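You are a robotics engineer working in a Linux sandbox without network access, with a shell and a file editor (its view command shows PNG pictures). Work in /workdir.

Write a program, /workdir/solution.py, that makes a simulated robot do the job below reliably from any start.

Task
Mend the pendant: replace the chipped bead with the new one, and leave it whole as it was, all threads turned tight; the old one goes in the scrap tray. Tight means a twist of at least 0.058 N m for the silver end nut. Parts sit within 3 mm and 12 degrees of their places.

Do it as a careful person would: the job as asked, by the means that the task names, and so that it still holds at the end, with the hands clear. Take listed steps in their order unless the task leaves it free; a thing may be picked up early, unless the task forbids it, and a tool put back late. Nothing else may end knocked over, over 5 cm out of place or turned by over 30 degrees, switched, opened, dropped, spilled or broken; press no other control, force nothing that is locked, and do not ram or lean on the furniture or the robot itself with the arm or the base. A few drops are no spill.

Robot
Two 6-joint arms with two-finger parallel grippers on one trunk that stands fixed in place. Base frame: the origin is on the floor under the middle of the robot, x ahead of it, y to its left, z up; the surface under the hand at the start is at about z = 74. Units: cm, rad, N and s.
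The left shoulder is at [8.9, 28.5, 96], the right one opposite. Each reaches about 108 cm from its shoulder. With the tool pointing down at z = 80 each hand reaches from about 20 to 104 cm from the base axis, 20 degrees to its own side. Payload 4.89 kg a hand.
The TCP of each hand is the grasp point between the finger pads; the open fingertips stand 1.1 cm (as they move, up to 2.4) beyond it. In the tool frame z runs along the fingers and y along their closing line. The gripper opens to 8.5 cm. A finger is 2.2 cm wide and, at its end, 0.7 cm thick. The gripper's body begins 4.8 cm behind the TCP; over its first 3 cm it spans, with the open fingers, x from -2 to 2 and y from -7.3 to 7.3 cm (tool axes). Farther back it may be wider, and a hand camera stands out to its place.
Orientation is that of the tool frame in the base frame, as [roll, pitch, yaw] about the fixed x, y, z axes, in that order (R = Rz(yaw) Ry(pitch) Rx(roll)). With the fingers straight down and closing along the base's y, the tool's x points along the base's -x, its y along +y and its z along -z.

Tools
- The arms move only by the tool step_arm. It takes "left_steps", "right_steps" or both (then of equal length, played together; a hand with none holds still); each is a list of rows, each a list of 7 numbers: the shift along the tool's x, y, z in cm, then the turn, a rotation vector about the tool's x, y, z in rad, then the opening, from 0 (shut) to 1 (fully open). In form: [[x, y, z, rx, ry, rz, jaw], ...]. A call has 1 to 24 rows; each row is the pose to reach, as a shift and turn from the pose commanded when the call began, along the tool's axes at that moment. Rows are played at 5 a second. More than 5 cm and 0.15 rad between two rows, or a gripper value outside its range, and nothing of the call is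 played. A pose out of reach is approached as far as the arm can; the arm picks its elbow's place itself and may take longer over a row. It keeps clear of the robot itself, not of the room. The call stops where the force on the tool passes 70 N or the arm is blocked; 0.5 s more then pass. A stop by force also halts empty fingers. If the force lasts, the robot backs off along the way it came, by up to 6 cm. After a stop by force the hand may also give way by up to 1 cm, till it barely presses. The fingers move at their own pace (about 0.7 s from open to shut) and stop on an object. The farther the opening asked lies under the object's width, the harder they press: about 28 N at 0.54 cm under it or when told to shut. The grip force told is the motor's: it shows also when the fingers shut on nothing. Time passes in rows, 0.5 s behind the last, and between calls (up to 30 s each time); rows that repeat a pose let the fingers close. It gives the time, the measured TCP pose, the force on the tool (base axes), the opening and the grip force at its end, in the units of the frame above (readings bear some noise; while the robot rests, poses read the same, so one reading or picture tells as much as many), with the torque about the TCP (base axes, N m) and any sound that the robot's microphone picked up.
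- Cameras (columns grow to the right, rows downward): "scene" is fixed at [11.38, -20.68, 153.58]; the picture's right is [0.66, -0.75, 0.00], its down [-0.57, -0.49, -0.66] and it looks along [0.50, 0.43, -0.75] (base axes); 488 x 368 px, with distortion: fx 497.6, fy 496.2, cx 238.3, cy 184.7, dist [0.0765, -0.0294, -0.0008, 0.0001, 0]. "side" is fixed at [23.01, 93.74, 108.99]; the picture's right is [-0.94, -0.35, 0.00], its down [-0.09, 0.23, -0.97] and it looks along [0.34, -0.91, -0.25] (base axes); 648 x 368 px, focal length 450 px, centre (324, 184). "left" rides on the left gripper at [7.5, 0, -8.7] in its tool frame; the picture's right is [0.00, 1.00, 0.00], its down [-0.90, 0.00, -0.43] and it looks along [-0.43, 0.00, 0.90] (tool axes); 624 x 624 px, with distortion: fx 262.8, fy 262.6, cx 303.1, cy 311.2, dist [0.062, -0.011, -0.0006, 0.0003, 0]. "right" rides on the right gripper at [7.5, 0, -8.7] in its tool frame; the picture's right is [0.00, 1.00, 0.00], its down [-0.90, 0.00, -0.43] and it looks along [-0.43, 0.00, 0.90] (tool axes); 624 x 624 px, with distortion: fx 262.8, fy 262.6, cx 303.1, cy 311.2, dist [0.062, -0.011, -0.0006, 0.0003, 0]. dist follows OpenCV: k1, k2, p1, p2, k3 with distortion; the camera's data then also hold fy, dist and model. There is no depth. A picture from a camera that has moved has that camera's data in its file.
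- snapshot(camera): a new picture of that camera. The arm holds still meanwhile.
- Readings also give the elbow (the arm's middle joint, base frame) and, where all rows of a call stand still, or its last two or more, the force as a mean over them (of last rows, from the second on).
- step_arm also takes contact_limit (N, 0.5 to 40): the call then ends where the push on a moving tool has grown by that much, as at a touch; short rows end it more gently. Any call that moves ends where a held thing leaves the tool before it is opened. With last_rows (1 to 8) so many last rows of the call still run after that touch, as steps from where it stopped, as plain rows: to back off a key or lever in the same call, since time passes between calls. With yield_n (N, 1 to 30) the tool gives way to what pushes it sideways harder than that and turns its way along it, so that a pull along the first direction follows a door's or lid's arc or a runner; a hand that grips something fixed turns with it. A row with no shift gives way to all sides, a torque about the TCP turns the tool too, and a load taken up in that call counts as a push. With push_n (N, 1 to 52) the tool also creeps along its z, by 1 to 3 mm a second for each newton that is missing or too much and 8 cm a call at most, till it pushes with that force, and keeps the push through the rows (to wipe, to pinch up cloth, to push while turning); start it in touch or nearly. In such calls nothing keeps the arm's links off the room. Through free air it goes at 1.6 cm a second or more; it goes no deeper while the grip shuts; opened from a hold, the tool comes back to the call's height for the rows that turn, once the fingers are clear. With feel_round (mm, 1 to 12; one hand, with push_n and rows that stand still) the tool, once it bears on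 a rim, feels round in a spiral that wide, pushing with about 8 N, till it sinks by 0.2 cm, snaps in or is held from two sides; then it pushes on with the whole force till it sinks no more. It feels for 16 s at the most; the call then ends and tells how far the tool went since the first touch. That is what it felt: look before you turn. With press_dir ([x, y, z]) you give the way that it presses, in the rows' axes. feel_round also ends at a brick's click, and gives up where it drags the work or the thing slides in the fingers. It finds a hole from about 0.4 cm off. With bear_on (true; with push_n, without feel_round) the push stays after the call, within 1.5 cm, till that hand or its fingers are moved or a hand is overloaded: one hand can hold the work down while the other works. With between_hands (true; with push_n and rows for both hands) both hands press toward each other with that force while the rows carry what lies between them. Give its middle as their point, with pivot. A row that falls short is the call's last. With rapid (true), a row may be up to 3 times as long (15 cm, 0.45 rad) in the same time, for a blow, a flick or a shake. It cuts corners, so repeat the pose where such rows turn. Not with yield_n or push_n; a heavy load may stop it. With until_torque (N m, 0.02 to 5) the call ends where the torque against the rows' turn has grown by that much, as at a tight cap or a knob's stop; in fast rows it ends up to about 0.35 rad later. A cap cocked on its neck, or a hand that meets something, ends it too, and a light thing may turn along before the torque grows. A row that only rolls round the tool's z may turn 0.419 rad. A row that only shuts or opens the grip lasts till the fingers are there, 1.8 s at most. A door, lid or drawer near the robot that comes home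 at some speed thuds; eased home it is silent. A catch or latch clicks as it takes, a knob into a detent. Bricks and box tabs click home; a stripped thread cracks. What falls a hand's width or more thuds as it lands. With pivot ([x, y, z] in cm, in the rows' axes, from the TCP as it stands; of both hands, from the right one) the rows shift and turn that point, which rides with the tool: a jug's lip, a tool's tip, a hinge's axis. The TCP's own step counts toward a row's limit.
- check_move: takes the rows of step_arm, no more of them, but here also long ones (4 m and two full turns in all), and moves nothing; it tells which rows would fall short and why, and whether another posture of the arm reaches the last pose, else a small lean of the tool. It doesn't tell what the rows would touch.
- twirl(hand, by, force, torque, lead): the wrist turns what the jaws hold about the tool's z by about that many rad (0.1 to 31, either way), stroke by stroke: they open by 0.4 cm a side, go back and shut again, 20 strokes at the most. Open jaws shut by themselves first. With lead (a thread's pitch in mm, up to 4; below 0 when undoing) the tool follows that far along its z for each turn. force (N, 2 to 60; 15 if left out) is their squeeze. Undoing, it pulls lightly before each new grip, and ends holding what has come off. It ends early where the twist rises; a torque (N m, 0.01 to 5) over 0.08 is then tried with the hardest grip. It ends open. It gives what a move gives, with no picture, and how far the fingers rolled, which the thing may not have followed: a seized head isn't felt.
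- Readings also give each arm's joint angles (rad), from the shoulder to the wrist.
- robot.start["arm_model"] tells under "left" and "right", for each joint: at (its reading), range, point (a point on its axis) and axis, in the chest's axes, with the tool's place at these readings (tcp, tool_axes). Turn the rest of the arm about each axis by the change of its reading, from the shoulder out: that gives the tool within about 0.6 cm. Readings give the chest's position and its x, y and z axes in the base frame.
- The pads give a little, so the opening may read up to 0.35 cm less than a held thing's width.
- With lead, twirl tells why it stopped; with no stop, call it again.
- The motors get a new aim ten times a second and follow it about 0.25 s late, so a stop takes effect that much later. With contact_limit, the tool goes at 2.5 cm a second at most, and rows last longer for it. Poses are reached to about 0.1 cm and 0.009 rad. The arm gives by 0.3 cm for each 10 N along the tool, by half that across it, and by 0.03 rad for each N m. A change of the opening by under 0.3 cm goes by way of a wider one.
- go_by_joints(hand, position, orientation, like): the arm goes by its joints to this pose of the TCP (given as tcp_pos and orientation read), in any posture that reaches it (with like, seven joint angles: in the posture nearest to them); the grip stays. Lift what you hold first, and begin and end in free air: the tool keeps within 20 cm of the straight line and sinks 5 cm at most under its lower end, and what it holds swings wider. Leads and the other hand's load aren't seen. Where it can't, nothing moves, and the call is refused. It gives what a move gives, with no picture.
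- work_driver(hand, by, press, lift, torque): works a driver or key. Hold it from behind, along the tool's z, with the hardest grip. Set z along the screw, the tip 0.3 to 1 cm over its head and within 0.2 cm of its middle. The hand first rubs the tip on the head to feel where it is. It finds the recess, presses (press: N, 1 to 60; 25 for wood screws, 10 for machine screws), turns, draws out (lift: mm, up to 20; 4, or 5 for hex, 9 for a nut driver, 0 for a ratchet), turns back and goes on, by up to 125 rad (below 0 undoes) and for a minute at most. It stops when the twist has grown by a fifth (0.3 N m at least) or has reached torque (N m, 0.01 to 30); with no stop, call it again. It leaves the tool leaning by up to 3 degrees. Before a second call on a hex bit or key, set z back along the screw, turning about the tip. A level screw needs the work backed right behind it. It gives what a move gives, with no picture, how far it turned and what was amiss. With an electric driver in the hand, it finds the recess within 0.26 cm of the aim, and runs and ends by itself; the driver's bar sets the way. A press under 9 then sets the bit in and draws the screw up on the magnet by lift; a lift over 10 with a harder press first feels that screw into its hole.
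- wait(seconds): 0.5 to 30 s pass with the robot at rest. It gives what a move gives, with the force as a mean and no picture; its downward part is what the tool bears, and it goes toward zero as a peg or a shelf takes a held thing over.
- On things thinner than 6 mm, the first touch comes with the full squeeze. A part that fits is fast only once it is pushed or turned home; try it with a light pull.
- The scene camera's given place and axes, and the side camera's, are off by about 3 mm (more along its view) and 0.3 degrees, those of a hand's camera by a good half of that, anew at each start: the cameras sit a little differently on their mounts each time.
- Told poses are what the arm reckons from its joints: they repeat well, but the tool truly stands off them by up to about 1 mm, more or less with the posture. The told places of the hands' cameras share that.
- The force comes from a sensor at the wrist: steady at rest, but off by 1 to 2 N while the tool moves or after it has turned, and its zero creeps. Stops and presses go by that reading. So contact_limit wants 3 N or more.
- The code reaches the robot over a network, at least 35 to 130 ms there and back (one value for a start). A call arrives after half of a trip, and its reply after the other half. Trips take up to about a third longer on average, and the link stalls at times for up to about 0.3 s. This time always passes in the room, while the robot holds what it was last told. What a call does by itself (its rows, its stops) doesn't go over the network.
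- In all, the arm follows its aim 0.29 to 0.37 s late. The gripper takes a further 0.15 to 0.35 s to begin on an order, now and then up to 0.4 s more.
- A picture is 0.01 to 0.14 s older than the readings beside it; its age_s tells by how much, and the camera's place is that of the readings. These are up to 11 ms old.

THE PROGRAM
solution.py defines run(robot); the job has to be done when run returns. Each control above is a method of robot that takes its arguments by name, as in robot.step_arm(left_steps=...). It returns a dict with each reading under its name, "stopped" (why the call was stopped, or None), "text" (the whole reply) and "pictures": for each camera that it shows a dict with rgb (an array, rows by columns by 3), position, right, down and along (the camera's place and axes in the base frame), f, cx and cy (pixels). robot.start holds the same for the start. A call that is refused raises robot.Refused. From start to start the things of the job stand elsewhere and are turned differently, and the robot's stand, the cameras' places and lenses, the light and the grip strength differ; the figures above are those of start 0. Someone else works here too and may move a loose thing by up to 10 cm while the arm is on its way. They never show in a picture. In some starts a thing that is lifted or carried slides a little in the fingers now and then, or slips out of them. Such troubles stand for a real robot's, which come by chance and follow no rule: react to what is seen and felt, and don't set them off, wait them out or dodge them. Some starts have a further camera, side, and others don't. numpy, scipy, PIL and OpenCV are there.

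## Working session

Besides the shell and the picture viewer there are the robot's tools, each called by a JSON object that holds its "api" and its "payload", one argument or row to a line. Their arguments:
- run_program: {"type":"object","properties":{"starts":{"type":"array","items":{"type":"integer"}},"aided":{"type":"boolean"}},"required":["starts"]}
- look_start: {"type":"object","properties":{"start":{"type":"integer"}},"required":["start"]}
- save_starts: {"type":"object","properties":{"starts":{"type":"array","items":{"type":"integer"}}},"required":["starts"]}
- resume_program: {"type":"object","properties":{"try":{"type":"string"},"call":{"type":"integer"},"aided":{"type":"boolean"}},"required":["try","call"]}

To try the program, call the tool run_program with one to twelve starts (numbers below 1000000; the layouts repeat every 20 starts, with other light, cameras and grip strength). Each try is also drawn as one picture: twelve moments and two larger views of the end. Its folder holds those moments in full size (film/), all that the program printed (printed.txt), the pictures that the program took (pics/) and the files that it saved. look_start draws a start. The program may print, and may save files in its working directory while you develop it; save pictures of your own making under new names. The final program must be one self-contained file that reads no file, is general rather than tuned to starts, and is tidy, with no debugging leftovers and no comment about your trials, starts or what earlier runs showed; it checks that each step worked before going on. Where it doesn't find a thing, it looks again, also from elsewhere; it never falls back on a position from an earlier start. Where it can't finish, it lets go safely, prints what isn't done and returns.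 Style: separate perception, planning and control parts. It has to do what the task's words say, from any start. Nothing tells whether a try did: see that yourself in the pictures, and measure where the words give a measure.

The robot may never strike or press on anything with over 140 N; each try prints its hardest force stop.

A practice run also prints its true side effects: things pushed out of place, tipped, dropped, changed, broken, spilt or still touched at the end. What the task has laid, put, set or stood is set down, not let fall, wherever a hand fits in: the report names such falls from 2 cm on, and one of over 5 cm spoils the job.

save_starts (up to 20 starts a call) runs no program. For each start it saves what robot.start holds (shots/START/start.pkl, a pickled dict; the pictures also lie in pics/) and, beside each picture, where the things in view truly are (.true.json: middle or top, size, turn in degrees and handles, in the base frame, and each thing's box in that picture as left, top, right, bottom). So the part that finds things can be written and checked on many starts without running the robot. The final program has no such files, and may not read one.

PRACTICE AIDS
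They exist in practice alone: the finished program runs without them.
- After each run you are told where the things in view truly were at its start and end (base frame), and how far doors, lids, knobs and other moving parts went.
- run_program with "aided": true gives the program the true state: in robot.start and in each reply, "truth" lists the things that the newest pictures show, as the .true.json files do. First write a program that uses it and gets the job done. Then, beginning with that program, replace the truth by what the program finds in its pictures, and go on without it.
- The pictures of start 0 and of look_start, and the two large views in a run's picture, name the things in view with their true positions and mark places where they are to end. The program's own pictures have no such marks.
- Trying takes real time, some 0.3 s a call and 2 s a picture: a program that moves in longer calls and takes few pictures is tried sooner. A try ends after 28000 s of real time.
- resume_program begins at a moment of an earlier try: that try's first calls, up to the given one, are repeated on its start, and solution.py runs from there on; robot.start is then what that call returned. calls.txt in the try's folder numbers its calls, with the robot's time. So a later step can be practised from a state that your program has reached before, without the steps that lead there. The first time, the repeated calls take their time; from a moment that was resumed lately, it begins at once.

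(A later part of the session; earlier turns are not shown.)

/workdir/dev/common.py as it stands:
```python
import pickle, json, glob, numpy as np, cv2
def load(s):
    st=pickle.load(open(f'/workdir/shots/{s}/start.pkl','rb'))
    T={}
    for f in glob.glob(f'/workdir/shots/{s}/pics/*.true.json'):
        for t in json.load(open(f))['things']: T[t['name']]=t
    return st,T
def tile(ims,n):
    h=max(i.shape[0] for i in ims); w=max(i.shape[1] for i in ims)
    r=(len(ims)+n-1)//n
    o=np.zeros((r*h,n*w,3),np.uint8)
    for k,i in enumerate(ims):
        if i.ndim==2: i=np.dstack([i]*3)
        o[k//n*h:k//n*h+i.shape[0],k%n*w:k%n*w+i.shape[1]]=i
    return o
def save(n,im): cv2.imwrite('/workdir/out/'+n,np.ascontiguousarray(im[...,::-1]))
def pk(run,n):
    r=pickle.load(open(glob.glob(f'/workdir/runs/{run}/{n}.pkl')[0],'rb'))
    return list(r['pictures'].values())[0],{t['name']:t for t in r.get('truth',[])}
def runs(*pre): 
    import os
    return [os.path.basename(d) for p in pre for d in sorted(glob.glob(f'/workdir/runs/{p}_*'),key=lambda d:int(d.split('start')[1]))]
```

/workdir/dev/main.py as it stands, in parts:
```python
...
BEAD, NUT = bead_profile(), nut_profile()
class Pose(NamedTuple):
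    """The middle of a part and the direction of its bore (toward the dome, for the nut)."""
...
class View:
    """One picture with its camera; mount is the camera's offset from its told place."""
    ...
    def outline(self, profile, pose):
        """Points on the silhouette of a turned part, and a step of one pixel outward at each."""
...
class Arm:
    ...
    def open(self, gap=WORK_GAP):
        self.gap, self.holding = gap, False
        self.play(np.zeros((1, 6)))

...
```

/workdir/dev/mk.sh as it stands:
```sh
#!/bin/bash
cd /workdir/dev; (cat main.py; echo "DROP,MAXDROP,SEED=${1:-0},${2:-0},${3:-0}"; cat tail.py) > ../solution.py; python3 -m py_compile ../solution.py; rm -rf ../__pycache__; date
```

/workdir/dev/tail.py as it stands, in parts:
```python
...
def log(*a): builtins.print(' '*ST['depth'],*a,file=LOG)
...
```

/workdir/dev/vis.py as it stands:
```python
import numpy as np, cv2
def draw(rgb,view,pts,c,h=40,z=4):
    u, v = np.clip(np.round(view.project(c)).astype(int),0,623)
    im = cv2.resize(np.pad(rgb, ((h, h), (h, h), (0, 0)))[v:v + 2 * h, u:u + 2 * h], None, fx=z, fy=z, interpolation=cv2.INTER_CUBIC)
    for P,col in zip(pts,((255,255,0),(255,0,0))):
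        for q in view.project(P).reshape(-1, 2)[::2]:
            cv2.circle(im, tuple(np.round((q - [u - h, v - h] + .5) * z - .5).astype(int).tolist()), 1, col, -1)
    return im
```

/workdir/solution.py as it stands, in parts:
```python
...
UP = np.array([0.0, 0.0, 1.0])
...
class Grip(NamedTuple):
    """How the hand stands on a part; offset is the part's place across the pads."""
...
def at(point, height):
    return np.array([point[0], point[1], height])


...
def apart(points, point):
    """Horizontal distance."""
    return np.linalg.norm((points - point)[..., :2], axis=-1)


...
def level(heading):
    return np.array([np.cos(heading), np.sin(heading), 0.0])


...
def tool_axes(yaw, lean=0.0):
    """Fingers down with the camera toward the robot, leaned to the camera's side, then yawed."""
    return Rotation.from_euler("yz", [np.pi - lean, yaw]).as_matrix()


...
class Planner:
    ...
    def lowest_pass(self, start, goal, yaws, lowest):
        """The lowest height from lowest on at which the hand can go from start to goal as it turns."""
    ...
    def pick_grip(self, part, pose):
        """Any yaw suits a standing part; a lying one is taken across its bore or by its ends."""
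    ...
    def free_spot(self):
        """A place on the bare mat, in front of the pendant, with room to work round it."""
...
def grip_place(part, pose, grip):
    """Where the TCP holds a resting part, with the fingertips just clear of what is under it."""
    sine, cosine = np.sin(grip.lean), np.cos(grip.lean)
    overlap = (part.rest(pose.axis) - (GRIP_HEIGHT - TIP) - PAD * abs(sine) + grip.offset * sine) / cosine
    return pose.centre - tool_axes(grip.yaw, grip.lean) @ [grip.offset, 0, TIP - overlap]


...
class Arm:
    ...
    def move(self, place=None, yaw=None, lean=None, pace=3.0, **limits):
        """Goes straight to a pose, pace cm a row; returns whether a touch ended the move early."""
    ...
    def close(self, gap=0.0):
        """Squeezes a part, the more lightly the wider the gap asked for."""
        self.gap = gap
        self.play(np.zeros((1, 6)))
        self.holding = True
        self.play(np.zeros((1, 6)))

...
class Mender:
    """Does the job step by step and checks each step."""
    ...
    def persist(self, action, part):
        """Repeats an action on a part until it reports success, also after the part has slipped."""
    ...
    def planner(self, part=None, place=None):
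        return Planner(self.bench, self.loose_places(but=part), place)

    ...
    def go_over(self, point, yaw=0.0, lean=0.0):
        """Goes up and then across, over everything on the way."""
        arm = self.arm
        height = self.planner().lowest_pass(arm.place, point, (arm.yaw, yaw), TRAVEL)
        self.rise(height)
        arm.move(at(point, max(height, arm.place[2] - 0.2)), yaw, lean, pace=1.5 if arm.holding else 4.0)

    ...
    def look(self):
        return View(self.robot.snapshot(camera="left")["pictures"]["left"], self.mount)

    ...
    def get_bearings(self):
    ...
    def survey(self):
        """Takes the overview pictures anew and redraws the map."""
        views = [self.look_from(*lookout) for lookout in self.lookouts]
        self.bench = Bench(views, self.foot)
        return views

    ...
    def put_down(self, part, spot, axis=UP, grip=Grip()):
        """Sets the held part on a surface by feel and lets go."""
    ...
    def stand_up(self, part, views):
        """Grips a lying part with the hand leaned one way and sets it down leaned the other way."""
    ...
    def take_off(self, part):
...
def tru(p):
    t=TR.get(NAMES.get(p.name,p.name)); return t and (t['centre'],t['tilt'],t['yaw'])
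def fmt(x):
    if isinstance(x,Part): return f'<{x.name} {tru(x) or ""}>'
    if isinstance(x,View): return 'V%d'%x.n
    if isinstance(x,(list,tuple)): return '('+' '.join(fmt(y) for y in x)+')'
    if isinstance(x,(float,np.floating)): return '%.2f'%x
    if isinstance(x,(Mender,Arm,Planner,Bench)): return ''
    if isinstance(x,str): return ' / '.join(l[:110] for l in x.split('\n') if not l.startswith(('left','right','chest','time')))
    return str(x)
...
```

{"api": "run_program", "payload": {
  "starts": [23,28],
  "aided": true
}}

```text
start 23: the program ran to its end; ended at 891 s after 509 calls; force stops 0; side effects: none; picture: runs/014_start23/film.png
truly, at the start (base frame, cm): red bead middle [51.0, 11.0, 78.5], turned -90.0 degrees; orange bead middle [51.0, 11.0, 79.8], turned -90.0 degrees; green bead middle [51.0, 11.0, 81.1], turned -90.0 degrees; new bead middle [59.0, 35.1, 74.6], turned 110.0 degrees; purple bead middle [51.0, 11.0, 83.7], turned -90.0 degrees; silver end nut middle [51.0, 11.0, 85.2], turned -90.0 degrees; chipped bead middle [51.0, 11.0, 82.4], turned -90.0 degrees; barp scrap top [50.0, -8.0, 74.4], turned -90.0 degrees; leaflet middle [70.4, -2.4, 87.3], turned -103.0 degrees; ring mandrel middle [90.0, 50.0, 82.6], turned -90.0 degrees; scrap tray middle [50.0, -8.0, 75.1], turned -90.0 degrees; bead board middle [50.0, 28.0, 75.0], turned -90.0 degrees; red carnelian stone middle [53.0, 62.0, 74.8], turned -90.0 degrees; teal turquoise stone middle [59.0, 68.0, 74.7], turned -90.0 degrees; purple amethyst stone middle [45.0, 62.0, 74.7], turned -90.0 degrees; green malachite stone middle [47.0, 68.0, 74.6], turned -90.0 degrees
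truly, at the end (base frame, cm): red bead middle [51.0, 11.0, 78.5], turned -88.0 degrees; orange bead middle [51.0, 11.0, 79.8], turned -88.0 degrees; green bead middle [51.0, 11.0, 81.1], turned -88.0 degrees; new bead middle [51.0, 11.0, 82.4], turned 108.0 degrees; purple bead middle [51.0, 11.0, 83.7], turned -88.0 degrees; silver end nut middle [41.3, 13.3, 74.8], turned -89.0 degrees; chipped bead middle [41.6, 5.8, 74.6], turned 111.0 degrees; barp scrap top [50.0, -8.0, 74.4], turned -90.0 degrees; pendant bar middle [51.0, 11.0, 80.5], turned -88.0 degrees; bead board middle [50.0, 28.0, 75.0], turned -90.0 degrees; scrap tray middle [50.0, -8.0, 75.1], turned -90.0 degrees; leaflet middle [70.4, -2.4, 87.3], turned -103.0 degrees
The new bead is not in the fingers; looking for it.
The end nut is not in the fingers; looking for it.
The end nut is not in the fingers; looking for it.
The end nut is not in the fingers; looking for it.
The end nut is not in the fingers; looking for it.
The end nut is not in the fingers; looking for it.
The end nut is not in the fingers; looking for it.
The end nut is not in the fingers; looking for it.
Stopped: too many attempts with the end nut. Not done: screw the end nut on tight.

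start 28: the program ran to its end; ended at 759 s after 391 calls; force stops 0; side effects: none; picture: runs/014_start28/film.png
truly, at the start (base frame, cm): red bead middle [41.0, 6.0, 78.5], turned -90.0 degrees; orange bead middle [41.0, 6.0, 79.8], turned -90.0 degrees; green bead middle [41.0, 6.0, 81.1], turned -90.0 degrees; new bead middle [40.4, -2.1, 74.6], turned 19.0 degrees; purple bead middle [41.0, 6.0, 83.7], turned -90.0 degrees; silver end nut middle [41.0, 6.0, 85.2], turned -90.0 degrees; chipped bead middle [41.0, 6.0, 82.4], turned -90.0 degrees; barp scrap top [40.0, -13.0, 74.4], turned -90.0 degrees; leaflet middle [63.8, -2.5, 87.3], turned -90.0 degrees; silver wire spool middle [82.0, -25.0, 75.3], turned 90.0 degrees; scrap tray middle [40.0, -13.0, 75.1], turned -90.0 degrees; bead board middle [40.0, 23.0, 75.0], turned -90.0 degrees
truly, at the end (base frame, cm): red bead middle [41.0, 6.0, 78.5], turned -88.0 degrees; orange bead middle [41.0, 6.0, 79.8], turned -88.0 degrees; green bead middle [41.0, 6.0, 81.1], turned -88.0 degrees; new bead middle [41.0, 5.9, 82.4], turned 17.0 degrees; purple bead middle [41.0, 6.0, 83.7], turned -68.0 degrees; silver end nut middle [31.0, 7.2, 74.8], turned 79.0 degrees; chipped bead middle [39.8, -13.1, 75.0], turned -88.0 degrees; barp scrap top [40.0, -13.0, 74.4], turned -90.0 degrees; pendant bar middle [41.0, 6.0, 80.5], turned -89.0 degrees; bead board middle [40.0, 23.0, 75.0], turned -90.0 degrees; scrap tray middle [40.0, -13.0, 75.1], turned -90.0 degrees; leaflet middle [63.8, -2.5, 87.3], turned -90.0 degrees
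The end nut is not in the fingers; looking for it.
Stopped: the end nut cannot be picked up. Not done: screw the end nut on tight.
```

```bash
cd /workdir/runs; grep -v " feel " 014_start23/log.txt | cut -c1-200 | head -62; echo; grep fit_part 014_start28/log.txt | cut -c1-150 | tail -9
```

```text
 34 calibrate ((V5 V6 V7) [51.12 10.88 74.  ]) -> ([51.   10.96 74.  ] [ 0.05 -0.05] 0.01) @ [51.1, 10.86, 89.52] op 2.96 0.1
 34 likely_places ( <new bead ([59.0, 35.1, 74.6], 0, 110.0)> (V1 V2 V3 V4)) -> ([59.25 35.21 74.8 ]) @ [51.1, 10.86, 89.52] op 2.96 0.1
 48 fit_part ((V8 V9) <new bead ([59.0, 35.1, 74.6], 0, 110.0)> [59.25 35.21 74.8 ]) -> (0.62 ([59.05 35.06 74.65] [0. 0. 1.])) @ [59.34, 35.17, 80.57] op 2.96 0.1
   62 twirl ( -1.50) -> fingers rolled: -1.501 / strokes: 2 @ [51.03, 10.98, 86.98] op 2.29 0.0
   142 pendant_stands (V10 [51.   10.96 74.  ]) -> True @ [50.98, 10.92, 88.11] op 1.47 37.6
  143 take_off ( <end nut ([51.0, 10.9, 87.7], 0, 83.0)>) -> None @ [50.98, 10.93, 89.45] op 1.47 37.9
  161 put_down ( <end nut ([41.2, 12.9, 74.8], 0, -58.0)> [41.12 12.88 74.  ] [0. 0. 1.] (0.00 0.00 0.00)) -> True @ [41.18, 12.88, 80.56] op 3.0 0.2
 161 park ( <end nut ([41.2, 12.9, 74.8], 0, -58.0)>) -> True @ [41.18, 12.88, 80.56] op 3.0 0.2
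  169 take_off ( <purple bead ([51.0, 10.9, 87.7], 0, -87.0)>) -> None @ [50.98, 10.93, 89.57] op 1.81 37.8
  185 put_down ( <purple bead ([41.1, 18.9, 74.6], 0, -87.0)> [41.12 18.88 74.  ] [0. 0. 1.] (0.00 0.00 0.00)) -> True @ [41.12, 18.84, 80.44] op 2.96 0.0
 185 park ( <purple bead ([41.1, 18.9, 74.6], 0, -87.0)>) -> True @ [41.12, 18.84, 80.44] op 2.96 0.0
  195 take_off ( <chipped bead ([51.0, 10.9, 87.6], 0, -87.0)>) -> None @ [50.96, 10.95, 89.48] op 1.81 37.5
  198 go_to_tray () -> ([50.   -8.04 74.4 ] [[ 0. -1.]
 [ 1.  0.]
 [ 0.  0.]]) @ [49.97, -7.87, 89.45] op 1.81 37.9
  210 put_down ( <chipped bead ([50.0, -8.1, 75.0], 0, -87.0)> [50.   -8.04 74.4 ] [0. 0. 1.] (0.00 0.00 0.00)) -> True @ [50.04, -8.04, 80.93] op 2.96 0.1
 210 scrap ( <chipped bead ([50.0, -8.1, 75.0], 0, -87.0)>) -> True @ [50.04, -8.04, 80.93] op 2.96 0.1
  223 fit_part ((V15 V16) <new bead ([59.0, 35.1, 74.6], 0, 110.0)> [59.05 35.06 74.65]) -> (0.63 ([59.05 35.06 74.65] [0. 0. 1.])) @ [59.04, 35.04, 80.51] op 2.96 0.1
  233 pick ( <new bead ([59.0, 35.0, 74.7], 0, 109.0)> (0.00 0 0) (V15 V16)) -> True @ [59.05, 35.05, 76.55] op 1.72 37.5
  NOTE 237.8 heard: thud / stopped in row 9 (left hand): the held thing left the tool; the commanded pose is now the measured one [55.71, 25.14, 89.56] [-1.3, 0.4, -0.5]
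 240 thread ( <new bead ([57.6, 30.8, 74.6], 0, 108.0)>) -> EXC Slipped() @ [55.73, 25.19, 89.55] op 0.0 30.5
 PRINT The new bead is not in the fingers; looking for it.
 241 after_slip ( <new bead ([57.6, 30.8, 74.6], 0, 108.0)>) -> None @ [55.73, 25.19, 89.55] op 3.0 0.0
  260 likely_places ( <new bead ([57.6, 30.8, 74.6], 0, 108.0)> (V18 V19 V20 V21)) -> ([57.75 30.71 74.8 ]) @ [55.09, 2.85, 103.94] op 8.53 0.1
  273 fit_part ((V22 V23) <new bead ([57.6, 30.8, 74.6], 0, 108.0)> [57.75 30.71 74.8 ]) -> (0.62 ([57.68 30.73 74.65] [0. 0. 1.])) @ [57.76, 30.75, 80.6] op 2.96 0.0
  283 pick ( <new bead ([57.6, 30.8, 74.7], 0, 108.0)> (0.00 0 0) (V22 V23)) -> True @ [57.75, 30.78, 76.53] op 1.72 37.8
  290 pendant_stands (V25 [51.   10.96 74.  ]) -> True @ [50.98, 10.96, 89.38] op 1.72 38.0
  290 offset_in_hand (V25 <new bead ([50.9, 11.0, 87.5], 1, 108.0)> [50.98 10.96 89.38] [[-1. -0. -0.]
 [-0.  1.  0.]
 [ 0.  0. -1.]]) -> 0.06 @ [50.98, 10.96, 89.38] op 1.72 38.0
  303 is_threaded ( <new bead ([51.0, 11.0, 82.4], 0, 108.0)> V26) -> True @ [51.0, 10.95, 89.49] op 3.04 0.1
 303 thread ( <new bead ([51.0, 11.0, 82.4], 0, 108.0)>) -> True @ [51.0, 10.95, 89.49] op 3.04 0.1
  315 fit_part ((V27 V28) <purple bead ([38.3, 13.0, 74.6], 0, -88.0)> [41.12 18.88 74.65]) -> (0.04 ([42.23 18.77 75.89] [-0.13  0.99  0.  ])) @ [41.13, 18.82, 80.45] op 3.04 0.0
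  334 likely_places ( <purple bead ([38.3, 13.0, 74.6], 0, -88.0)> (V29 V30 V31 V32)) -> ([38.25 12.96 74.8 ] [50.25 -8.04 75.8 ]) @ [55.16, 2.88, 103.95] op 8.48 0.1
  347 fit_part ((V33 V34) <purple bead ([38.3, 13.0, 74.6], 0, -88.0)> [38.25 12.96 74.8 ]) -> (0.49 ([38.3  13.01 74.65] [0. 0. 1.])) @ [38.25, 12.95, 80.64] op 3.04 0.2
  357 pick ( <purple bead ([38.2, 13.0, 74.7], 0, -88.0)> (0.00 0 0) (V33 V34)) -> True @ [38.39, 13.02, 76.55] op 1.81 37.2
  363 pendant_stands (V36 [51.   10.96 74.  ]) -> True @ [50.95, 11.0, 89.49] op 1.81 37.4
  363 offset_in_hand (V36 <purple bead ([50.8, 11.0, 87.6], 0, -88.0)> [50.95 11.   89.49] [[-1.  0.  0.]
 [ 0.  1. -0.]
 [-0. -0. -1.]]) -> 0.06 @ [50.95, 11.0, 89.49] op 1.81 37.4
  374 is_threaded ( <purple bead ([51.0, 11.0, 83.7], 0, -88.0)> V37) -> True @ [50.95, 10.9, 89.48] op 2.96 0.1
 374 thread ( <purple bead ([51.0, 11.0, 83.7], 0, -88.0)>) -> True @ [50.95, 10.9, 89.48] op 2.96 0.1
  385 fit_part ((V38 V39) <end nut ([41.2, 12.9, 74.8], 0, -58.0)> [41.12 12.88 74.83]) -> (0.29 ([41.2  12.9  74.74] [ 0.38 -0.92  0.  ])) @ [41.12, 12.85, 80.63] op 3.0 0.1
  402 pick ( <end nut ([41.2, 12.9, 74.8], 0, -58.0)> (-1.18 0 0) (V38 V39)) -> True @ [41.18, 12.91, 76.47] op 1.47 38.3
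  417 put_down ( <end nut ([41.0, 13.0, 74.8], 0, -81.0)> [41.   12.96 74.  ] [ 0.38 -0.92  0.  ] (-1.57 0 0)) -> True @ [41.02, 12.98, 80.47] op 2.96 0.0
  429 fit_part ((V41 V42) <end nut ([41.0, 13.0, 74.8], 0, -81.0)> [41.   12.96 74.74]) -> (0.30 ([40.25 13.88 75.74] [-0.92  0.38  0.  ])) @ [41.0, 12.93, 80.57] op 2.96 0.1
  442 pick ( <end nut ([41.2, 13.4, 74.8], 0, -80.0)> (-0.39 0 0) (V41 V42)) -> EXC Slipped() @ [40.22, 13.77, 78.0] op 0.0 27.5
 442 screw_on ( <end nut ([41.2, 13.4, 74.8], 0, -80.0)>) -> EXC Slipped() @ [40.22, 13.77, 78.0] op 0.0 27.5
 PRINT The end nut is not in the fingers; looking for it.
 443 after_slip ( <end nut ([41.2, 13.4, 74.8], 0, -80.0)>) -> None @ [40.21, 13.78, 78.02] op 3.0 0.0
  462 likely_places ( <end nut ([41.2, 13.4, 74.8], 0, -80.0)> (V44 V45 V46 V47)) -> ([49.75 -8.29 74.8 ] [41.25 13.21 74.8 ] [88.75 22.46 75.8 ] [73.   21.46 75.8 ]) @ [55.08, 2.86, 104.01] op 8.53 0
  476 fit_part ((V48 V49) <end nut ([41.2, 13.4, 74.8], 0, -80.0)> [49.75 -8.29 74.8 ]) -> (0.35 ([50.18 -8.12 75.14] [0.99 0.13 0.  ])) @ [49.77, -8.32, 80.63] op 3.04 0.1
  486 pick ( <end nut ([41.2, 13.4, 74.8], 0, -80.0)> (0.13 0 0) (V48 V49)) -> True @ [50.17, -8.18, 76.95] op 1.81 38.0
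   NOTE 492.4 heard: thud / stopped in row 15 (left hand): the held thing left the tool; the commanded pose is now the measured one [42.86, 8.68, 89.44] [1.8, 0.2, -3.3]
  494 put_down ( <end nut ([41.2, 13.4, 74.8], 0, -80.0)> [41.   12.96 74.  ] [0.99 0.13 0.  ] (1.57 0 0)) -> EXC Slipped() @ [42.82, 8.7, 89.49] op 0.0 28.7
 494 screw_on ( <end nut ([41.2, 13.4, 74.8], 0, -80.0)>) -> EXC Slipped() @ [42.82, 8.7, 89.49] op 0.0 28.7
 PRINT The end nut is not in the fingers; looking for it.
 496 after_slip ( <end nut ([41.2, 13.4, 74.8], 0, -80.0)>) -> None @ [42.82, 8.7, 89.49] op 3.0 0.1
  517 likely_places ( <end nut ([41.2, 13.4, 74.8], 0, -80.0)> (V51 V52 V53 V54)) -> ([44.5   3.21 74.8 ] [41.25 13.21 74.8 ] [ 59.   -11.54  75.8 ] [72.75 20.96 75.8 ]) @ [55.2, 2.88, 103.96] op 8.53
  531 fit_part ((V55 V56) <end nut ([41.2, 13.4, 74.8], 0, -80.0)> [44.5   3.21 74.8 ]) -> (0.32 ([43.83  2.11 75.14] [0.79 0.61 0.  ])) @ [44.51, 3.15, 80.64] op 3.0 0.1
  542 pick ( <end nut ([41.2, 13.4, 74.8], 0, -80.0)> (0.65 0 0) (V55 V56)) -> EXC Slipped() @ [43.84, 2.15, 76.93] op 0.0 30.7
 542 screw_on ( <end nut ([41.2, 13.4, 74.8], 0, -80.0)>) -> EXC Slipped() @ [43.84, 2.15, 76.93] op 0.0 30.7

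  362 fit_part ((V34 V35) <end nut ([30.9, 7.9, 74.8], 0, -47.0)> [31.    7.88 74.83]) -> (0.31 ([30.2   8.82 75.74] [-0.87  0.5   0.  ])) @ [31.02, 7
  412 fit_part ((V41 V42) <end nut ([31.1, 8.1, 74.8], 0, -44.0)> [30.99  8.18 75.8 ]) -> (0.31 ([30.89  8.83 75.14] [0.26 0.97 0.  ])) @ [31.05, 8.15
  456 fit_part ((V44 V45) <end nut ([31.0, 7.2, 74.8], 0, -28.0)> [30.99  7.93 74.74]) -> (0.30 ([30.84  7.98 75.14] [0.38 0.92 0.  ])) @ [30.97, 7.93
  501 fit_part ((V47 V48) <end nut ([31.0, 7.2, 74.8], 0, -7.0)> [30.99  7.93 74.74]) -> (0.30 ([30.74  7.96 75.14] [0.26 0.97 0.  ])) @ [31.01, 7.94,
  546 fit_part ((V50 V51) <end nut ([31.0, 7.2, 74.8], 0, 13.0)> [30.99  7.93 74.74]) -> (0.30 ([30.64  7.96 75.14] [0.13 0.99 0.  ])) @ [31.01, 7.92,
  592 fit_part ((V53 V54) <end nut ([31.0, 7.2, 74.8], 0, 19.0)> [30.99  7.93 74.74]) -> (0.31 ([30.69  7.98 75.14] [0.13 0.99 0.  ])) @ [30.98, 7.94,
  637 fit_part ((V56 V57) <end nut ([31.0, 7.3, 74.8], 0, 24.0)> [30.99  7.93 74.74]) -> (0.31 ([30.64  7.98 75.14] [0.13 0.99 0.  ])) @ [30.99, 7.95,
  682 fit_part ((V59 V60) <end nut ([31.0, 7.2, 74.8], 0, 30.0)> [30.99  7.93 74.74]) -> (0.30 ([30.89  7.98 75.14] [0.38 0.92 0.  ])) @ [31.02, 7.91,
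  726 fit_part ((V62 V63) <end nut ([31.0, 7.3, 74.8], 0, 54.0)> [30.99  7.93 74.74]) -> (0.31 ([30.89  8.08 75.14] [0.38 0.92 0.  ])) @ [31.04, 7.91,
```

```bash
cd /workdir/dev; cat >> common.py <<'E'
def rec(run,n):
    r=pickle.load(open(f'/workdir/runs/{run}/v{n}.pkl','rb')); r['T']={t['name']:t for t in r['truth']}; r['p']=r['pictures']['left']; return r
E
cat > u3.py <<'E'
from common import *
from main import *
from vis import *
ims=[];im2=[]
for r,n in (('014_start23',38),('014_start23',39),('014_start23',40),('014_start28',34),('014_start28',35)):
    R=rec(r,n); c=np.array(R['T']['silver end nut']['centre']); v=View(R['p'],R['mount'])
    ims.append(draw(R['p']['rgb'],v,[],c))
    L=np.log(cv2.GaussianBlur(R['p']['rgb'].astype(np.float32),(0,0),1.)+8); t=L[...,0]+L[...,2]-2*L[...,1]; t-=np.median(t[:300])
    im2.append(draw(np.dstack([np.clip(80+t*500,0,255).astype(np.uint8)]*3),v,[v.outline(NUT,Pose(c))[0]],c))
save('a.png',tile(ims+im2,5))
E
python3 u3.py
```

```text
(no output)
```

View /workdir/out/a.png

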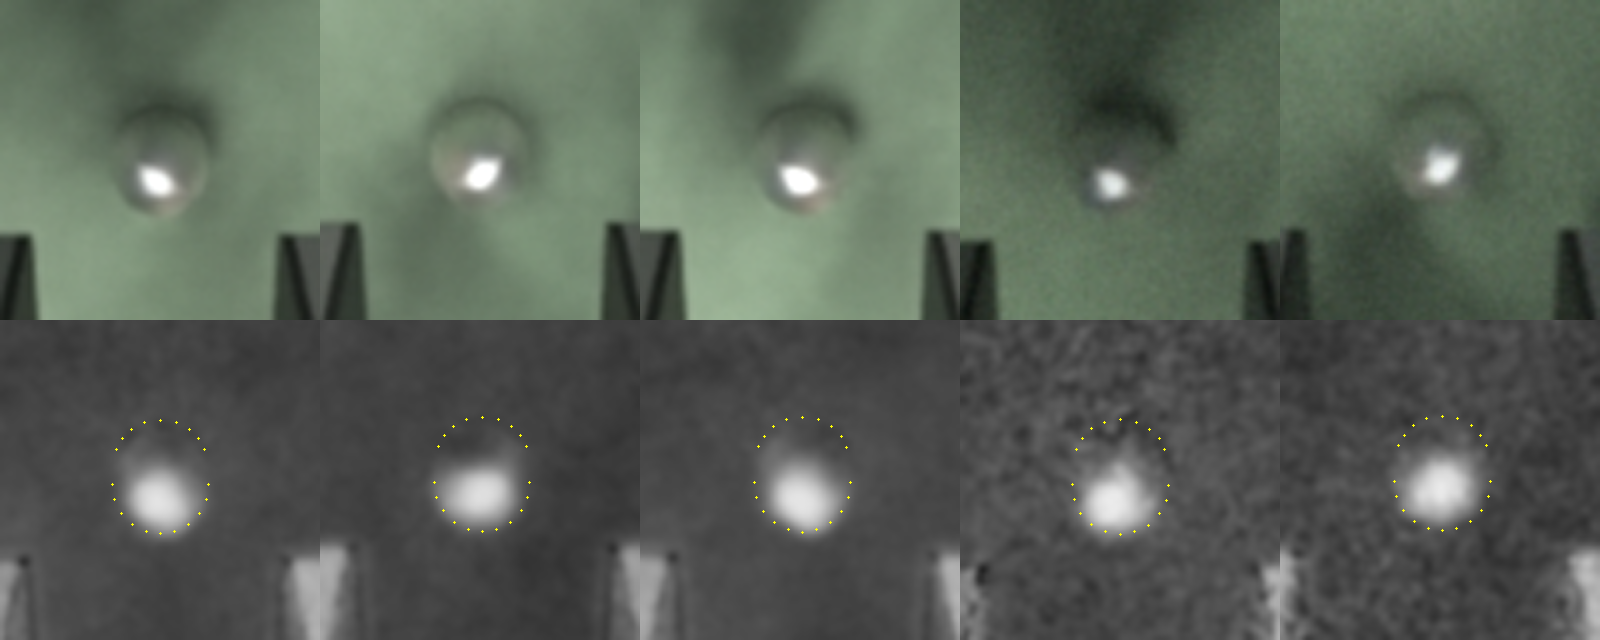

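```bash
cd /workdir/dev; cat > x15.py <<'E'
def _run(robot):
    M=Mender(robot); A=M.arm; rng=robot.rng; M.locate=lambda p,g:(Pose(at(g[0],74.65)),); M.get_bearings(); M.persist(M.park,M.nut); P=M.foot
    def C(p): return np.array(tru(p)[0])+[0,0,.03]
    def views(p,axis,sv=False):
        if sv: M.survey(); log('SURVEY',p.name,ST['n']-3)
        c=C(p); M.go_over(c,-1.); A.gap=3; c=C(p); A.move(at(c,M.planner().lowest_pass(c,c,(-1,1),c[2]+5.4))); M.look()
        for y in (1,0): A.move(yaw=y); M.look()
        log('DATA',repr((p.name,ST['n']-2,None if axis is None else np.round(axis,3).tolist(),tru(p)))); p.pose=Pose(C(p),UP if axis is None else axis)
    def pick(p,g,v=None):
        pl=grip_place(p,p.pose,g); h=pl-4*tool_axes(g.yaw,g.lean)[:,2]
        if g.lean: M.go_over(h,g.yaw,g.lean)
        A.move(h,g.yaw); A.move(pl,pace=.5,contact_limit=5); A.close(); return True
    M.pick=pick
    import sys; G=globals(); tg=tipping_grip
    def lay(p):
        s=rng.choice([-1,1]); y=rng.choice([-1,1])*np.pi/2
        G['tipping_grip']=lambda pose:Grip(y,-.6*s,-.55*s); M.stand_up(p,None); G['tipping_grip']=tg
        return -level(y)*s
    def shift(p,spot,y):
        g=M.planner(p,p.pose.centre).pick_grip(p,p.pose); pick(p,g); ax=Rotation.from_rotvec((y-g.yaw)*UP).apply(p.pose.axis)
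        M.put_down(p,spot,ax,g._replace(yaw=y)); return ax
    def drop(p):
        M.go_over(P+rng.uniform(.6,3.6)*level(rng.uniform(0,6.28))); A.open(); robot.wait(seconds=2); A.open(); log('DROPPED',fmt(p),A.place-P); p.pose=None
    try:
        p=M.nut; S=at(p.pose.centre,74); views(p,UP); views(p,lay(p),True)
        for spot in (P+[-1+1.3,19.5,1] if rng.random()<.5 else M.bench.tray.centre,S+[0,-3,0]): views(p,shift(p,spot,rng.uniform(-1,1)),spot[2]>74)
        views(p,shift(p,S,rng.choice([-1,1])*1.57)); M.stand_up(p,None); views(p,UP); pick(p,Grip()); drop(p)
    except (Slipped,Stuck) as e: log('FAIL',repr(e)); A.open()
    try:
        p=M.new; M.nut.pose=Pose(C(M.nut)); S=M.planner(p).free_spot(); views(p,UP); shift(p,S,0); p.pose=Pose(C(p)); views(p,lay(p)); M.stand_up(p,None); views(p,UP); pick(p,Grip()); drop(p)
    except (Slipped,Stuck) as e: log('FAIL',repr(e)); A.open()
    for p in (M.purple,M.chipped):
        try: M.take_off(p); drop(p)
        except Slipped: A.open()
    M.survey(); log('SURVEY all',ST['n']-3)
    for p in (M.nut,M.new,M.purple,M.chipped):
        if apart(C(p),P)<25 and C(p)[2]>74: views(p,None)
E
./mk.sh; cat x15.py >> ../solution.py
```

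```text
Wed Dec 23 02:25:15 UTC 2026
```

{"api": "run_program", "payload": {
  "starts": [21,25,28,33,42,51],
  "aided": true
}}

```text
start 21: the program ran to its end; ended at 636 s after 357 calls; force stops 0; side effects: barp chipped was dropped, not set down; picture: runs/015_start21/film.png
truly, at the start (base frame, cm): red bead middle [51.0, 11.0, 78.5], turned -90.0 degrees; orange bead middle [51.0, 11.0, 79.8], turned -90.0 degrees; green bead middle [51.0, 11.0, 81.1], turned -90.0 degrees; new bead middle [53.4, 5.3, 74.6], turned 126.0 degrees; purple bead middle [51.0, 11.0, 83.7], turned -90.0 degrees; silver end nut middle [51.0, 11.0, 85.2], turned -90.0 degrees; chipped bead middle [51.0, 11.0, 82.4], turned -90.0 degrees; barp scrap top [50.0, -8.0, 74.4], turned -90.0 degrees; leaflet middle [74.6, 22.3, 87.3], turned -108.0 degrees; scrap tray middle [50.0, -8.0, 75.1], turned -90.0 degrees; bead board middle [50.0, 28.0, 75.0], turned -90.0 degrees; red carnelian stone middle [53.0, 62.0, 74.8], turned -90.0 degrees; purple amethyst stone middle [45.0, 62.0, 74.7], turned -90.0 degrees
truly, at the end (base frame, cm): red bead middle [51.0, 11.0, 78.5], turned -88.0 degrees; orange bead middle [51.0, 11.0, 79.8], turned -88.0 degrees; green bead middle [51.0, 11.0, 81.1], turned -87.0 degrees; new bead middle [58.6, 12.1, 74.6], turned 141.0 degrees; purple bead middle [44.5, 9.3, 74.6], turned -68.0 degrees; silver end nut middle [63.5, 25.4, 74.7], turned 99.0 degrees; chipped bead middle [49.3, 12.0, 78.2], turned -81.0 degrees; barp scrap top [50.0, -8.0, 74.4], turned -90.0 degrees; pendant bar middle [51.0, 11.0, 80.5], turned -88.0 degrees; bead board middle [50.0, 28.0, 75.0], turned -90.0 degrees; scrap tray middle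 [50.0, -8.0, 75.1], turned -90.0 degrees; leaflet middle [74.6, 22.3, 87.3], turned -108.0 degrees

start 25: the program ran to its end; ended at 624 s after 337 calls; force stops 0; side effects: barp chipped was dropped, not set down; picture: runs/015_start25/film.png
truly, at the start (base frame, cm): red bead middle [51.0, 6.0, 78.5], turned -90.0 degrees; orange bead middle [51.0, 6.0, 79.8], turned -90.0 degrees; green bead middle [51.0, 6.0, 81.1], turned -90.0 degrees; new bead middle [56.0, 17.7, 74.6], turned -148.0 degrees; purple bead middle [51.0, 6.0, 83.7], turned -90.0 degrees; silver end nut middle [51.0, 6.0, 85.2], turned -90.0 degrees; chipped bead middle [51.0, 6.0, 82.4], turned -90.0 degrees; barp scrap top [48.8, -3.2, 74.4], turned -21.0 degrees; bead board middle [50.0, 23.0, 75.0], turned -90.0 degrees; scrap tray middle [48.8, -3.2, 75.1], turned -21.0 degrees; leaflet middle [81.5, 16.3, 87.3], turned -103.0 degrees; red carnelian stone middle [53.0, 57.0, 74.8], turned -90.0 degrees; purple amethyst stone middle [45.0, 57.0, 74.7], turned -90.0 degrees
truly, at the end (base frame, cm): red bead middle [51.0, 6.0, 78.6], turned -88.0 degrees; orange bead middle [51.0, 6.0, 79.9], turned -88.0 degrees; green bead middle [51.0, 6.0, 81.2], turned -87.0 degrees; new bead middle [41.1, 9.5, 74.9], turned 177.0 degrees; purple bead middle [41.0, 2.6, 74.9], turned -80.0 degrees; silver end nut middle [58.9, 5.2, 74.7], turned -109.0 degrees; chipped bead middle [51.8, 13.8, 74.9], turned -143.0 degrees; barp scrap top [48.8, -3.2, 74.4], turned -21.0 degrees; pendant bar middle [51.0, 6.0, 80.5], turned -88.0 degrees; bead board middle [50.0, 23.0, 75.0], turned -90.0 degrees; scrap tray middle [48.8, -3.2, 75.1], turned -21.0 degrees; leaflet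 middle [81.5, 16.3, 87.3], turned -103.0 degrees; red carnelian stone middle [53.0, 57.0, 74.8], turned -90.0 degrees; purple amethyst stone middle [45.0, 57.0, 74.7], turned -90.0 degrees

start 28: the program ran to its end; ended at 143 s after 74 calls; force stops 0; side effects: none; picture: runs/015_start28/film.png
truly, at the start (base frame, cm): red bead middle [41.0, 6.0, 78.5], turned -90.0 degrees; orange bead middle [41.0, 6.0, 79.8], turned -90.0 degrees; green bead middle [41.0, 6.0, 81.1], turned -90.0 degrees; new bead middle [40.4, -2.1, 74.6], turned 19.0 degrees; purple bead middle [41.0, 6.0, 83.7], turned -90.0 degrees; silver end nut middle [41.0, 6.0, 85.2], turned -90.0 degrees; chipped bead middle [41.0, 6.0, 82.4], turned -90.0 degrees; barp scrap top [40.0, -13.0, 74.4], turned -90.0 degrees; leaflet middle [63.8, -2.5, 87.3], turned -90.0 degrees; silver wire spool middle [82.0, -25.0, 75.3], turned 90.0 degrees; scrap tray middle [40.0, -13.0, 75.1], turned -90.0 degrees; bead board middle [40.0, 23.0, 75.0], turned -90.0 degrees
truly, at the end (base frame, cm): red bead middle [41.0, 6.0, 78.5], turned -88.0 degrees; orange bead middle [41.0, 6.0, 79.8], turned -88.0 degrees; green bead middle [41.0, 6.0, 81.1], turned -87.0 degrees; new bead middle [40.4, -2.1, 74.6], turned 19.0 degrees; purple bead middle [41.0, 6.0, 83.7], turned -87.0 degrees; silver end nut middle [34.3, 7.2, 74.8], turned 10.0 degrees; chipped bead middle [41.0, 6.0, 82.4], turned -87.0 degrees; barp scrap top [40.0, -13.0, 74.4], turned -90.0 degrees; pendant bar middle [41.0, 6.0, 80.5], turned -88.0 degrees; bead board middle [40.0, 23.0, 75.0], turned -90.0 degrees; scrap tray middle [40.0, -13.0, 75.1], turned -90.0 degrees; leaflet middle [63.8, -2.5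, 87.3], turned -90.0 degrees
The end nut is not in the fingers; looking for it.
t.pose else [])
                       ~~~~~~~~~~~^^^^^^^^^^^^^^^^^^^^^^^^^^^^^^^^^^^^^^^^^^^^^^^
  File "solution.py", line 1092, in <lambda>
    M=Mender(robot); A=M.arm; rng=robot.rng; M.locate=lambda p,g:(Pose(at(g[0],74.65)),); M.get_bearings(); M.persist(M.park,M.nut); P=M.foot
                                                                          ~^^^
IndexError: list index out of range

start 33: the program ran to its end; ended at 141 s after 77 calls; force stops 0; side effects: none; picture: runs/015_start33/film.png
truly, at the start (base frame, cm): red bead middle [46.0, 6.0, 78.5], turned -90.0 degrees; orange bead middle [46.0, 6.0, 79.8], turned -90.0 degrees; green bead middle [46.0, 6.0, 81.1], turned -90.0 degrees; new bead middle [35.9, 27.3, 74.6], turned 31.0 degrees; purple bead middle [46.0, 6.0, 83.7], turned -90.0 degrees; silver end nut middle [46.0, 6.0, 85.2], turned -90.0 degrees; chipped bead middle [46.0, 6.0, 82.4], turned -90.0 degrees; barp scrap top [45.0, -13.0, 74.4], turned -90.0 degrees; leaflet middle [66.9, 8.5, 87.3], turned -103.0 degrees; bead board middle [45.0, 23.0, 75.0], turned -90.0 degrees; scrap tray middle [45.0, -13.0, 75.1], turned -90.0 degrees
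truly, at the end (base frame, cm): red bead middle [46.0, 6.0, 78.5], turned -88.0 degrees; orange bead middle [46.0, 6.0, 79.8], turned -88.0 degrees; green bead middle [46.0, 6.0, 81.1], turned -88.0 degrees; new bead middle [35.9, 27.3, 74.6], turned 31.0 degrees; purple bead middle [46.0, 6.0, 83.7], turned -88.0 degrees; silver end nut middle [36.0, 7.9, 74.8], turned -38.0 degrees; chipped bead middle [46.0, 6.0, 82.4], turned -88.0 degrees; barp scrap top [45.0, -13.0, 74.4], turned -90.0 degrees; pendant bar middle [46.0, 6.0, 80.5], turned -89.0 degrees; bead board middle [45.0, 23.0, 75.0], turned -90.0 degrees; scrap tray middle [45.0, -13.0, 75.1], turned -90.0 degrees; leaflet middle [66.9, 8.5, 87.3], turned -103.0 degrees
The end nut is not in the fingers; looking for it.
t.pose else [])
                       ~~~~~~~~~~~^^^^^^^^^^^^^^^^^^^^^^^^^^^^^^^^^^^^^^^^^^^^^^^
  File "solution.py", line 1092, in <lambda>
    M=Mender(robot); A=M.arm; rng=robot.rng; M.locate=lambda p,g:(Pose(at(g[0],74.65)),); M.get_bearings(); M.persist(M.park,M.nut); P=M.foot
                                                                          ~^^^
IndexError: list index out of range

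start 42: the program ran to its end; ended at 320 s after 180 calls; force stops 0; side effects: barp chipped was dropped, not set down; picture: runs/015_start42/film.png
truly, at the start (base frame, cm): red bead middle [41.0, 21.0, 78.5], turned -90.0 degrees; orange bead middle [41.0, 21.0, 79.8], turned -90.0 degrees; green bead middle [41.0, 21.0, 81.1], turned -90.0 degrees; new bead middle [48.2, 16.9, 74.6], turned 81.0 degrees; purple bead middle [41.0, 21.0, 83.7], turned -90.0 degrees; silver end nut middle [41.0, 21.0, 85.2], turned -90.0 degrees; chipped bead middle [41.0, 21.0, 82.4], turned -90.0 degrees; barp scrap top [40.0, 2.0, 74.4], turned -90.0 degrees; leaflet middle [62.8, 16.1, 87.3], turned -91.0 degrees; scrap tray middle [40.0, 2.0, 75.1], turned -90.0 degrees; bead board middle [40.0, 38.0, 75.0], turned -90.0 degrees; silver wire spool middle [82.0, -10.0, 75.3], turned 90.0 degrees
truly, at the end (base frame, cm): red bead middle [41.0, 21.0, 78.5], turned -88.0 degrees; orange bead middle [41.0, 21.0, 79.8], turned -88.0 degrees; green bead middle [41.0, 21.0, 81.1], turned -88.0 degrees; new bead middle [32.3, 28.9, 74.6], turned 70.0 degrees; purple bead middle [44.7, 17.7, 74.9], turned -109.0 degrees; silver end nut middle [31.1, 22.8, 74.8], turned -73.0 degrees; chipped bead middle [47.7, 7.1, 74.9], turned 166.0 degrees; barp scrap top [40.0, 2.0, 74.4], turned -90.0 degrees; scrap tray middle [40.0, 2.0, 75.1], turned -90.0 degrees; pendant bar middle [41.0, 21.0, 80.5], turned -89.0 degrees; leaflet middle [62.8, 16.1, 87.3], turned -91.0 degrees; bead board middle [40.0, 38.0, 75.0], turned -90.0 degrees; silver wire spool middle [82.0, -10.0, 75.3], turned 90.0 degrees

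start 51: the program ran to its end; ended at 551 s after 302 calls; force stops 0; side effects: barp chipped was dropped, not set down; picture: runs/015_start51/film.png
truly, at the start (base frame, cm): red bead middle [46.0, 11.0, 78.5], turned -90.0 degrees; orange bead middle [46.0, 11.0, 79.8], turned -90.0 degrees; green bead middle [46.0, 11.0, 81.1], turned -90.0 degrees; new bead middle [50.6, 28.5, 74.6], turned 158.0 degrees; purple bead middle [46.0, 11.0, 83.7], turned -90.0 degrees; silver end nut middle [46.0, 11.0, 85.2], turned -90.0 degrees; chipped bead middle [46.0, 11.0, 82.4], turned -90.0 degrees; barp scrap top [45.4, 1.1, 74.4], turned -19.0 degrees; leaflet middle [63.1, 6.5, 87.3], turned -90.0 degrees; scrap tray middle [45.4, 1.1, 75.1], turned -19.0 degrees; pendant bar middle [46.0, 11.0, 80.5], turned -90.0 degrees; bead board middle [45.0, 28.0, 75.0], turned -90.0 degrees; ring mandrel middle [85.0, 50.0, 82.6], turned -90.0 degrees; red carnelian stone middle [48.0, 62.0, 74.8], turned -90.0 degrees; purple amethyst stone middle [40.0, 62.0, 74.7], turned -90.0 degrees
truly, at the end (base frame, cm): red bead middle [46.0, 11.0, 78.5], turned -88.0 degrees; orange bead middle [46.0, 11.0, 79.8], turned -87.0 degrees; green bead middle [46.0, 11.0, 81.1], turned -87.0 degrees; new bead middle [33.1, 8.9, 74.6], turned 144.0 degrees; purple bead middle [46.5, 18.4, 74.9], turned 180.0 degrees; silver end nut middle [37.5, 13.2, 74.8], turned 71.0 degrees; chipped bead middle [37.5, 6.9, 74.9], turned -72.0 degrees; barp scrap top [45.4, 1.1, 74.4], turned -19.0 degrees; pendant bar middle [46.0, 11.0, 80.5], turned -88.0 degrees; scrap tray middle [45.4, 1.1, 75.1], turned -19.0 degrees; bead board middle [45.0, 28.1, 75.0], turned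 -90.0 degrees; leaflet middle [63.1, 6.5, 87.3], turned -90.0 degrees
```

```bash
cd /workdir/runs; for s in 21 25 42 51; do echo $s; grep -E "DATA|FAIL|DROPPED|NOTE.*stopped" 015_start$s/log.txt | sed 's/^ *//' | cut -c1-140; done; grep -h NOTE 015_start{28,33}/log.txt | cut -c1-20,120-200
```

```text
21
DATA ('end nut', 10, [0.0, 0.0, 1.0], ([41.0, 12.9, 74.8], 0, -59.0))
DATA ('end nut', 17, [0.0, 1.0, 0.0], ([41.6, 13.2, 74.7], 90, 14.0))
DATA ('end nut', 24, [0.986, -0.165, 0.0], ([51.9, 30.4, 75.9], 90, -100.0))
DATA ('end nut', 27, [0.603, 0.798, 0.0], ([40.9, 10.0, 74.7], 90, -37.0))
DATA ('end nut', 30, [0.001, 1.0, 0.0], ([41.0, 12.9, 74.7], 90, 0.0))
DATA ('end nut', 33, [0.0, 0.0, 1.0], ([41.0, 12.4, 74.8], 0, -7.0))
DROPPED <end nut ([63.5, 25.4, 74.7], 90, 99.0)> [ 0.76  0.8  15.49]
DATA ('new bead', 36, [0.0, 0.0, 1.0], ([53.4, 5.3, 74.6], 0, 126.0))
DATA ('new bead', 39, [-0.0, -1.0, -0.0], ([41.1, 12.6, 74.9], 90, -178.0))
DATA ('new bead', 42, [0.0, 0.0, 1.0], ([41.1, 13.0, 74.6], 0, 135.0))
DROPPED <new bead ([58.6, 12.1, 74.6], 0, 141.0)> [ 1.1   0.33 15.49]
DROPPED <purple bead ([44.5, 9.3, 74.6], 0, -68.0)> [-2.13 -1.38 15.53]
DROPPED <chipped bead ([49.3, 12.0, 78.2], 0, -81.0)> [-1.71  1.04 15.48]
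DATA ('end nut', 49, None, ([63.5, 25.4, 74.7], 90, 99.0))
DATA ('new bead', 52, None, ([58.6, 12.1, 74.6], 0, 141.0))
DATA ('purple bead', 55, None, ([44.5, 9.3, 74.6], 0, -68.0))
DATA ('chipped bead', 58, None, ([49.3, 12.0, 78.2], 0, -81.0))
25
DATA ('end nut', 10, [0.0, 0.0, 1.0], ([41.1, 8.1, 74.8], 0, -48.0))
DATA ('end nut', 17, [0.0, 1.0, 0.0], ([40.4, 8.5, 74.7], 90, 165.0))
DATA ('end nut', 24, [0.852, -0.523, 0.0], ([51.8, 25.6, 75.9], 90, 59.0))
DATA ('end nut', 27, [0.557, 0.83, 0.0], ([41.1, 5.1, 74.7], 90, 146.0))
DATA ('end nut', 30, [0.001, 1.0, 0.0], ([41.2, 8.1, 74.7], 90, 180.0))
DATA ('end nut', 33, [0.0, 0.0, 1.0], ([41.2, 7.6, 74.8], 0, -149.0))
DROPPED <end nut ([58.9, 5.2, 74.7], 90, -109.0)> [ 2.2  -1.58 15.51]
DATA ('new bead', 36, [0.0, 0.0, 1.0], ([56.0, 17.7, 74.6], 0, -148.0))
DATA ('new bead', 39, [0.0, 1.0, 0.0], ([41.0, 8.4, 74.9], 90, -179.0))
NOTE 514.7 stopped in row 6 (left hand): the held thing left the tool; the commanded pose is now the measured one [40.96, 7.13, 77.51] [-1.1
FAIL Slipped()
DROPPED <purple bead ([41.0, 2.6, 74.9], 90, -80.0)> [-1.91 -2.2  15.51]
DROPPED <chipped bead ([51.8, 13.8, 74.9], 90, -143.0)> [ 0.49  3.13 15.5 ]
DATA ('end nut', 46, None, ([58.9, 5.2, 74.7], 90, -109.0))
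DATA ('new bead', 49, None, ([41.1, 9.5, 74.9], 90, 177.0))
DATA ('purple bead', 52, None, ([41.0, 2.6, 74.9], 90, -80.0))
DATA ('chipped bead', 55, None, ([51.8, 13.8, 74.9], 90, -143.0))
42
DATA ('end nut', 10, [0.0, 0.0, 1.0], ([31.1, 22.8, 74.8], 0, -73.0))
FAIL Stuck('the arm did not get to where it was sent')
DATA ('new bead', 13, [0.0, 0.0, 1.0], ([48.2, 16.9, 74.6], 0, 81.0))
FAIL Stuck('the arm did not get to where it was sent')
DROPPED <purple bead ([44.7, 17.7, 74.9], 90, -109.0)> [ 1.5   1.72 15.48]
DROPPED <chipped bead ([47.7, 7.1, 74.9], 90, 166.0)> [ 0.76 -1.23 15.53]
DATA ('end nut', 20, None, ([31.1, 22.8, 74.8], 0, -73.0))
DATA ('new bead', 23, None, ([32.3, 28.9, 74.6], 0, 70.0))
DATA ('purple bead', 26, None, ([44.7, 17.7, 74.9], 90, -109.0))
DATA ('chipped bead', 29, None, ([47.7, 7.1, 74.9], 90, 166.0))
51
DATA ('end nut', 10, [0.0, 0.0, 1.0], ([36.0, 12.8, 74.8], 0, -72.0))
DATA ('end nut', 17, [0.0, 1.0, 0.0], ([35.9, 13.1, 74.7], 90, -1.0))
DATA ('end nut', 24, [0.882, -0.471, 0.0], ([46.2, 30.5, 75.9], 90, -118.0))
DATA ('end nut', 27, [0.837, -0.547, 0.0], ([36.0, 9.6, 74.7], 90, -123.0))
DATA ('end nut', 30, [0.001, -1.0, 0.0], ([36.0, 12.7, 74.7], 90, -180.0))
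DATA ('end nut', 33, [0.0, 0.0, 1.0], ([31.1, 16.8, 74.8], 0, 80.0))
NOTE 410.7 heard: thud / stopped in row 11 (left hand): the held thing left the tool; the commanded pose is now the measured one [42.53, 10.
FAIL Slipped()
DATA ('new bead', 36, [0.0, 0.0, 1.0], ([50.6, 28.5, 74.6], 0, 158.0))
NOTE 444.4 stopped in row 22 (left hand): the held thing left the tool; the commanded pose is now the measured one [33.02, 8.96, 80.05] [-0.
FAIL Slipped()
DROPPED <purple bead ([46.5, 18.4, 74.9], 90, 180.0)> [-0.11  1.16 15.5 ]
DROPPED <chipped bead ([37.5, 6.9, 74.9], 90, -72.0)> [-1.45  1.58 15.48]
DATA ('end nut', 43, None, ([37.5, 13.2, 74.8], 0, 71.0))
DATA ('new bead', 46, None, ([33.1, 8.9, 74.6], 0, 144.0))
DATA ('purple bead', 49, None, ([46.5, 18.4, 74.9], 90, 180.0))
DATA ('chipped bead', 52, None, ([37.5, 6.9, 74.9], 90, -72.0))
  NOTE 139.2 heard: easured one [32.19, 7.63, 89.5] [-0.5, -0.6, -0.4]
```

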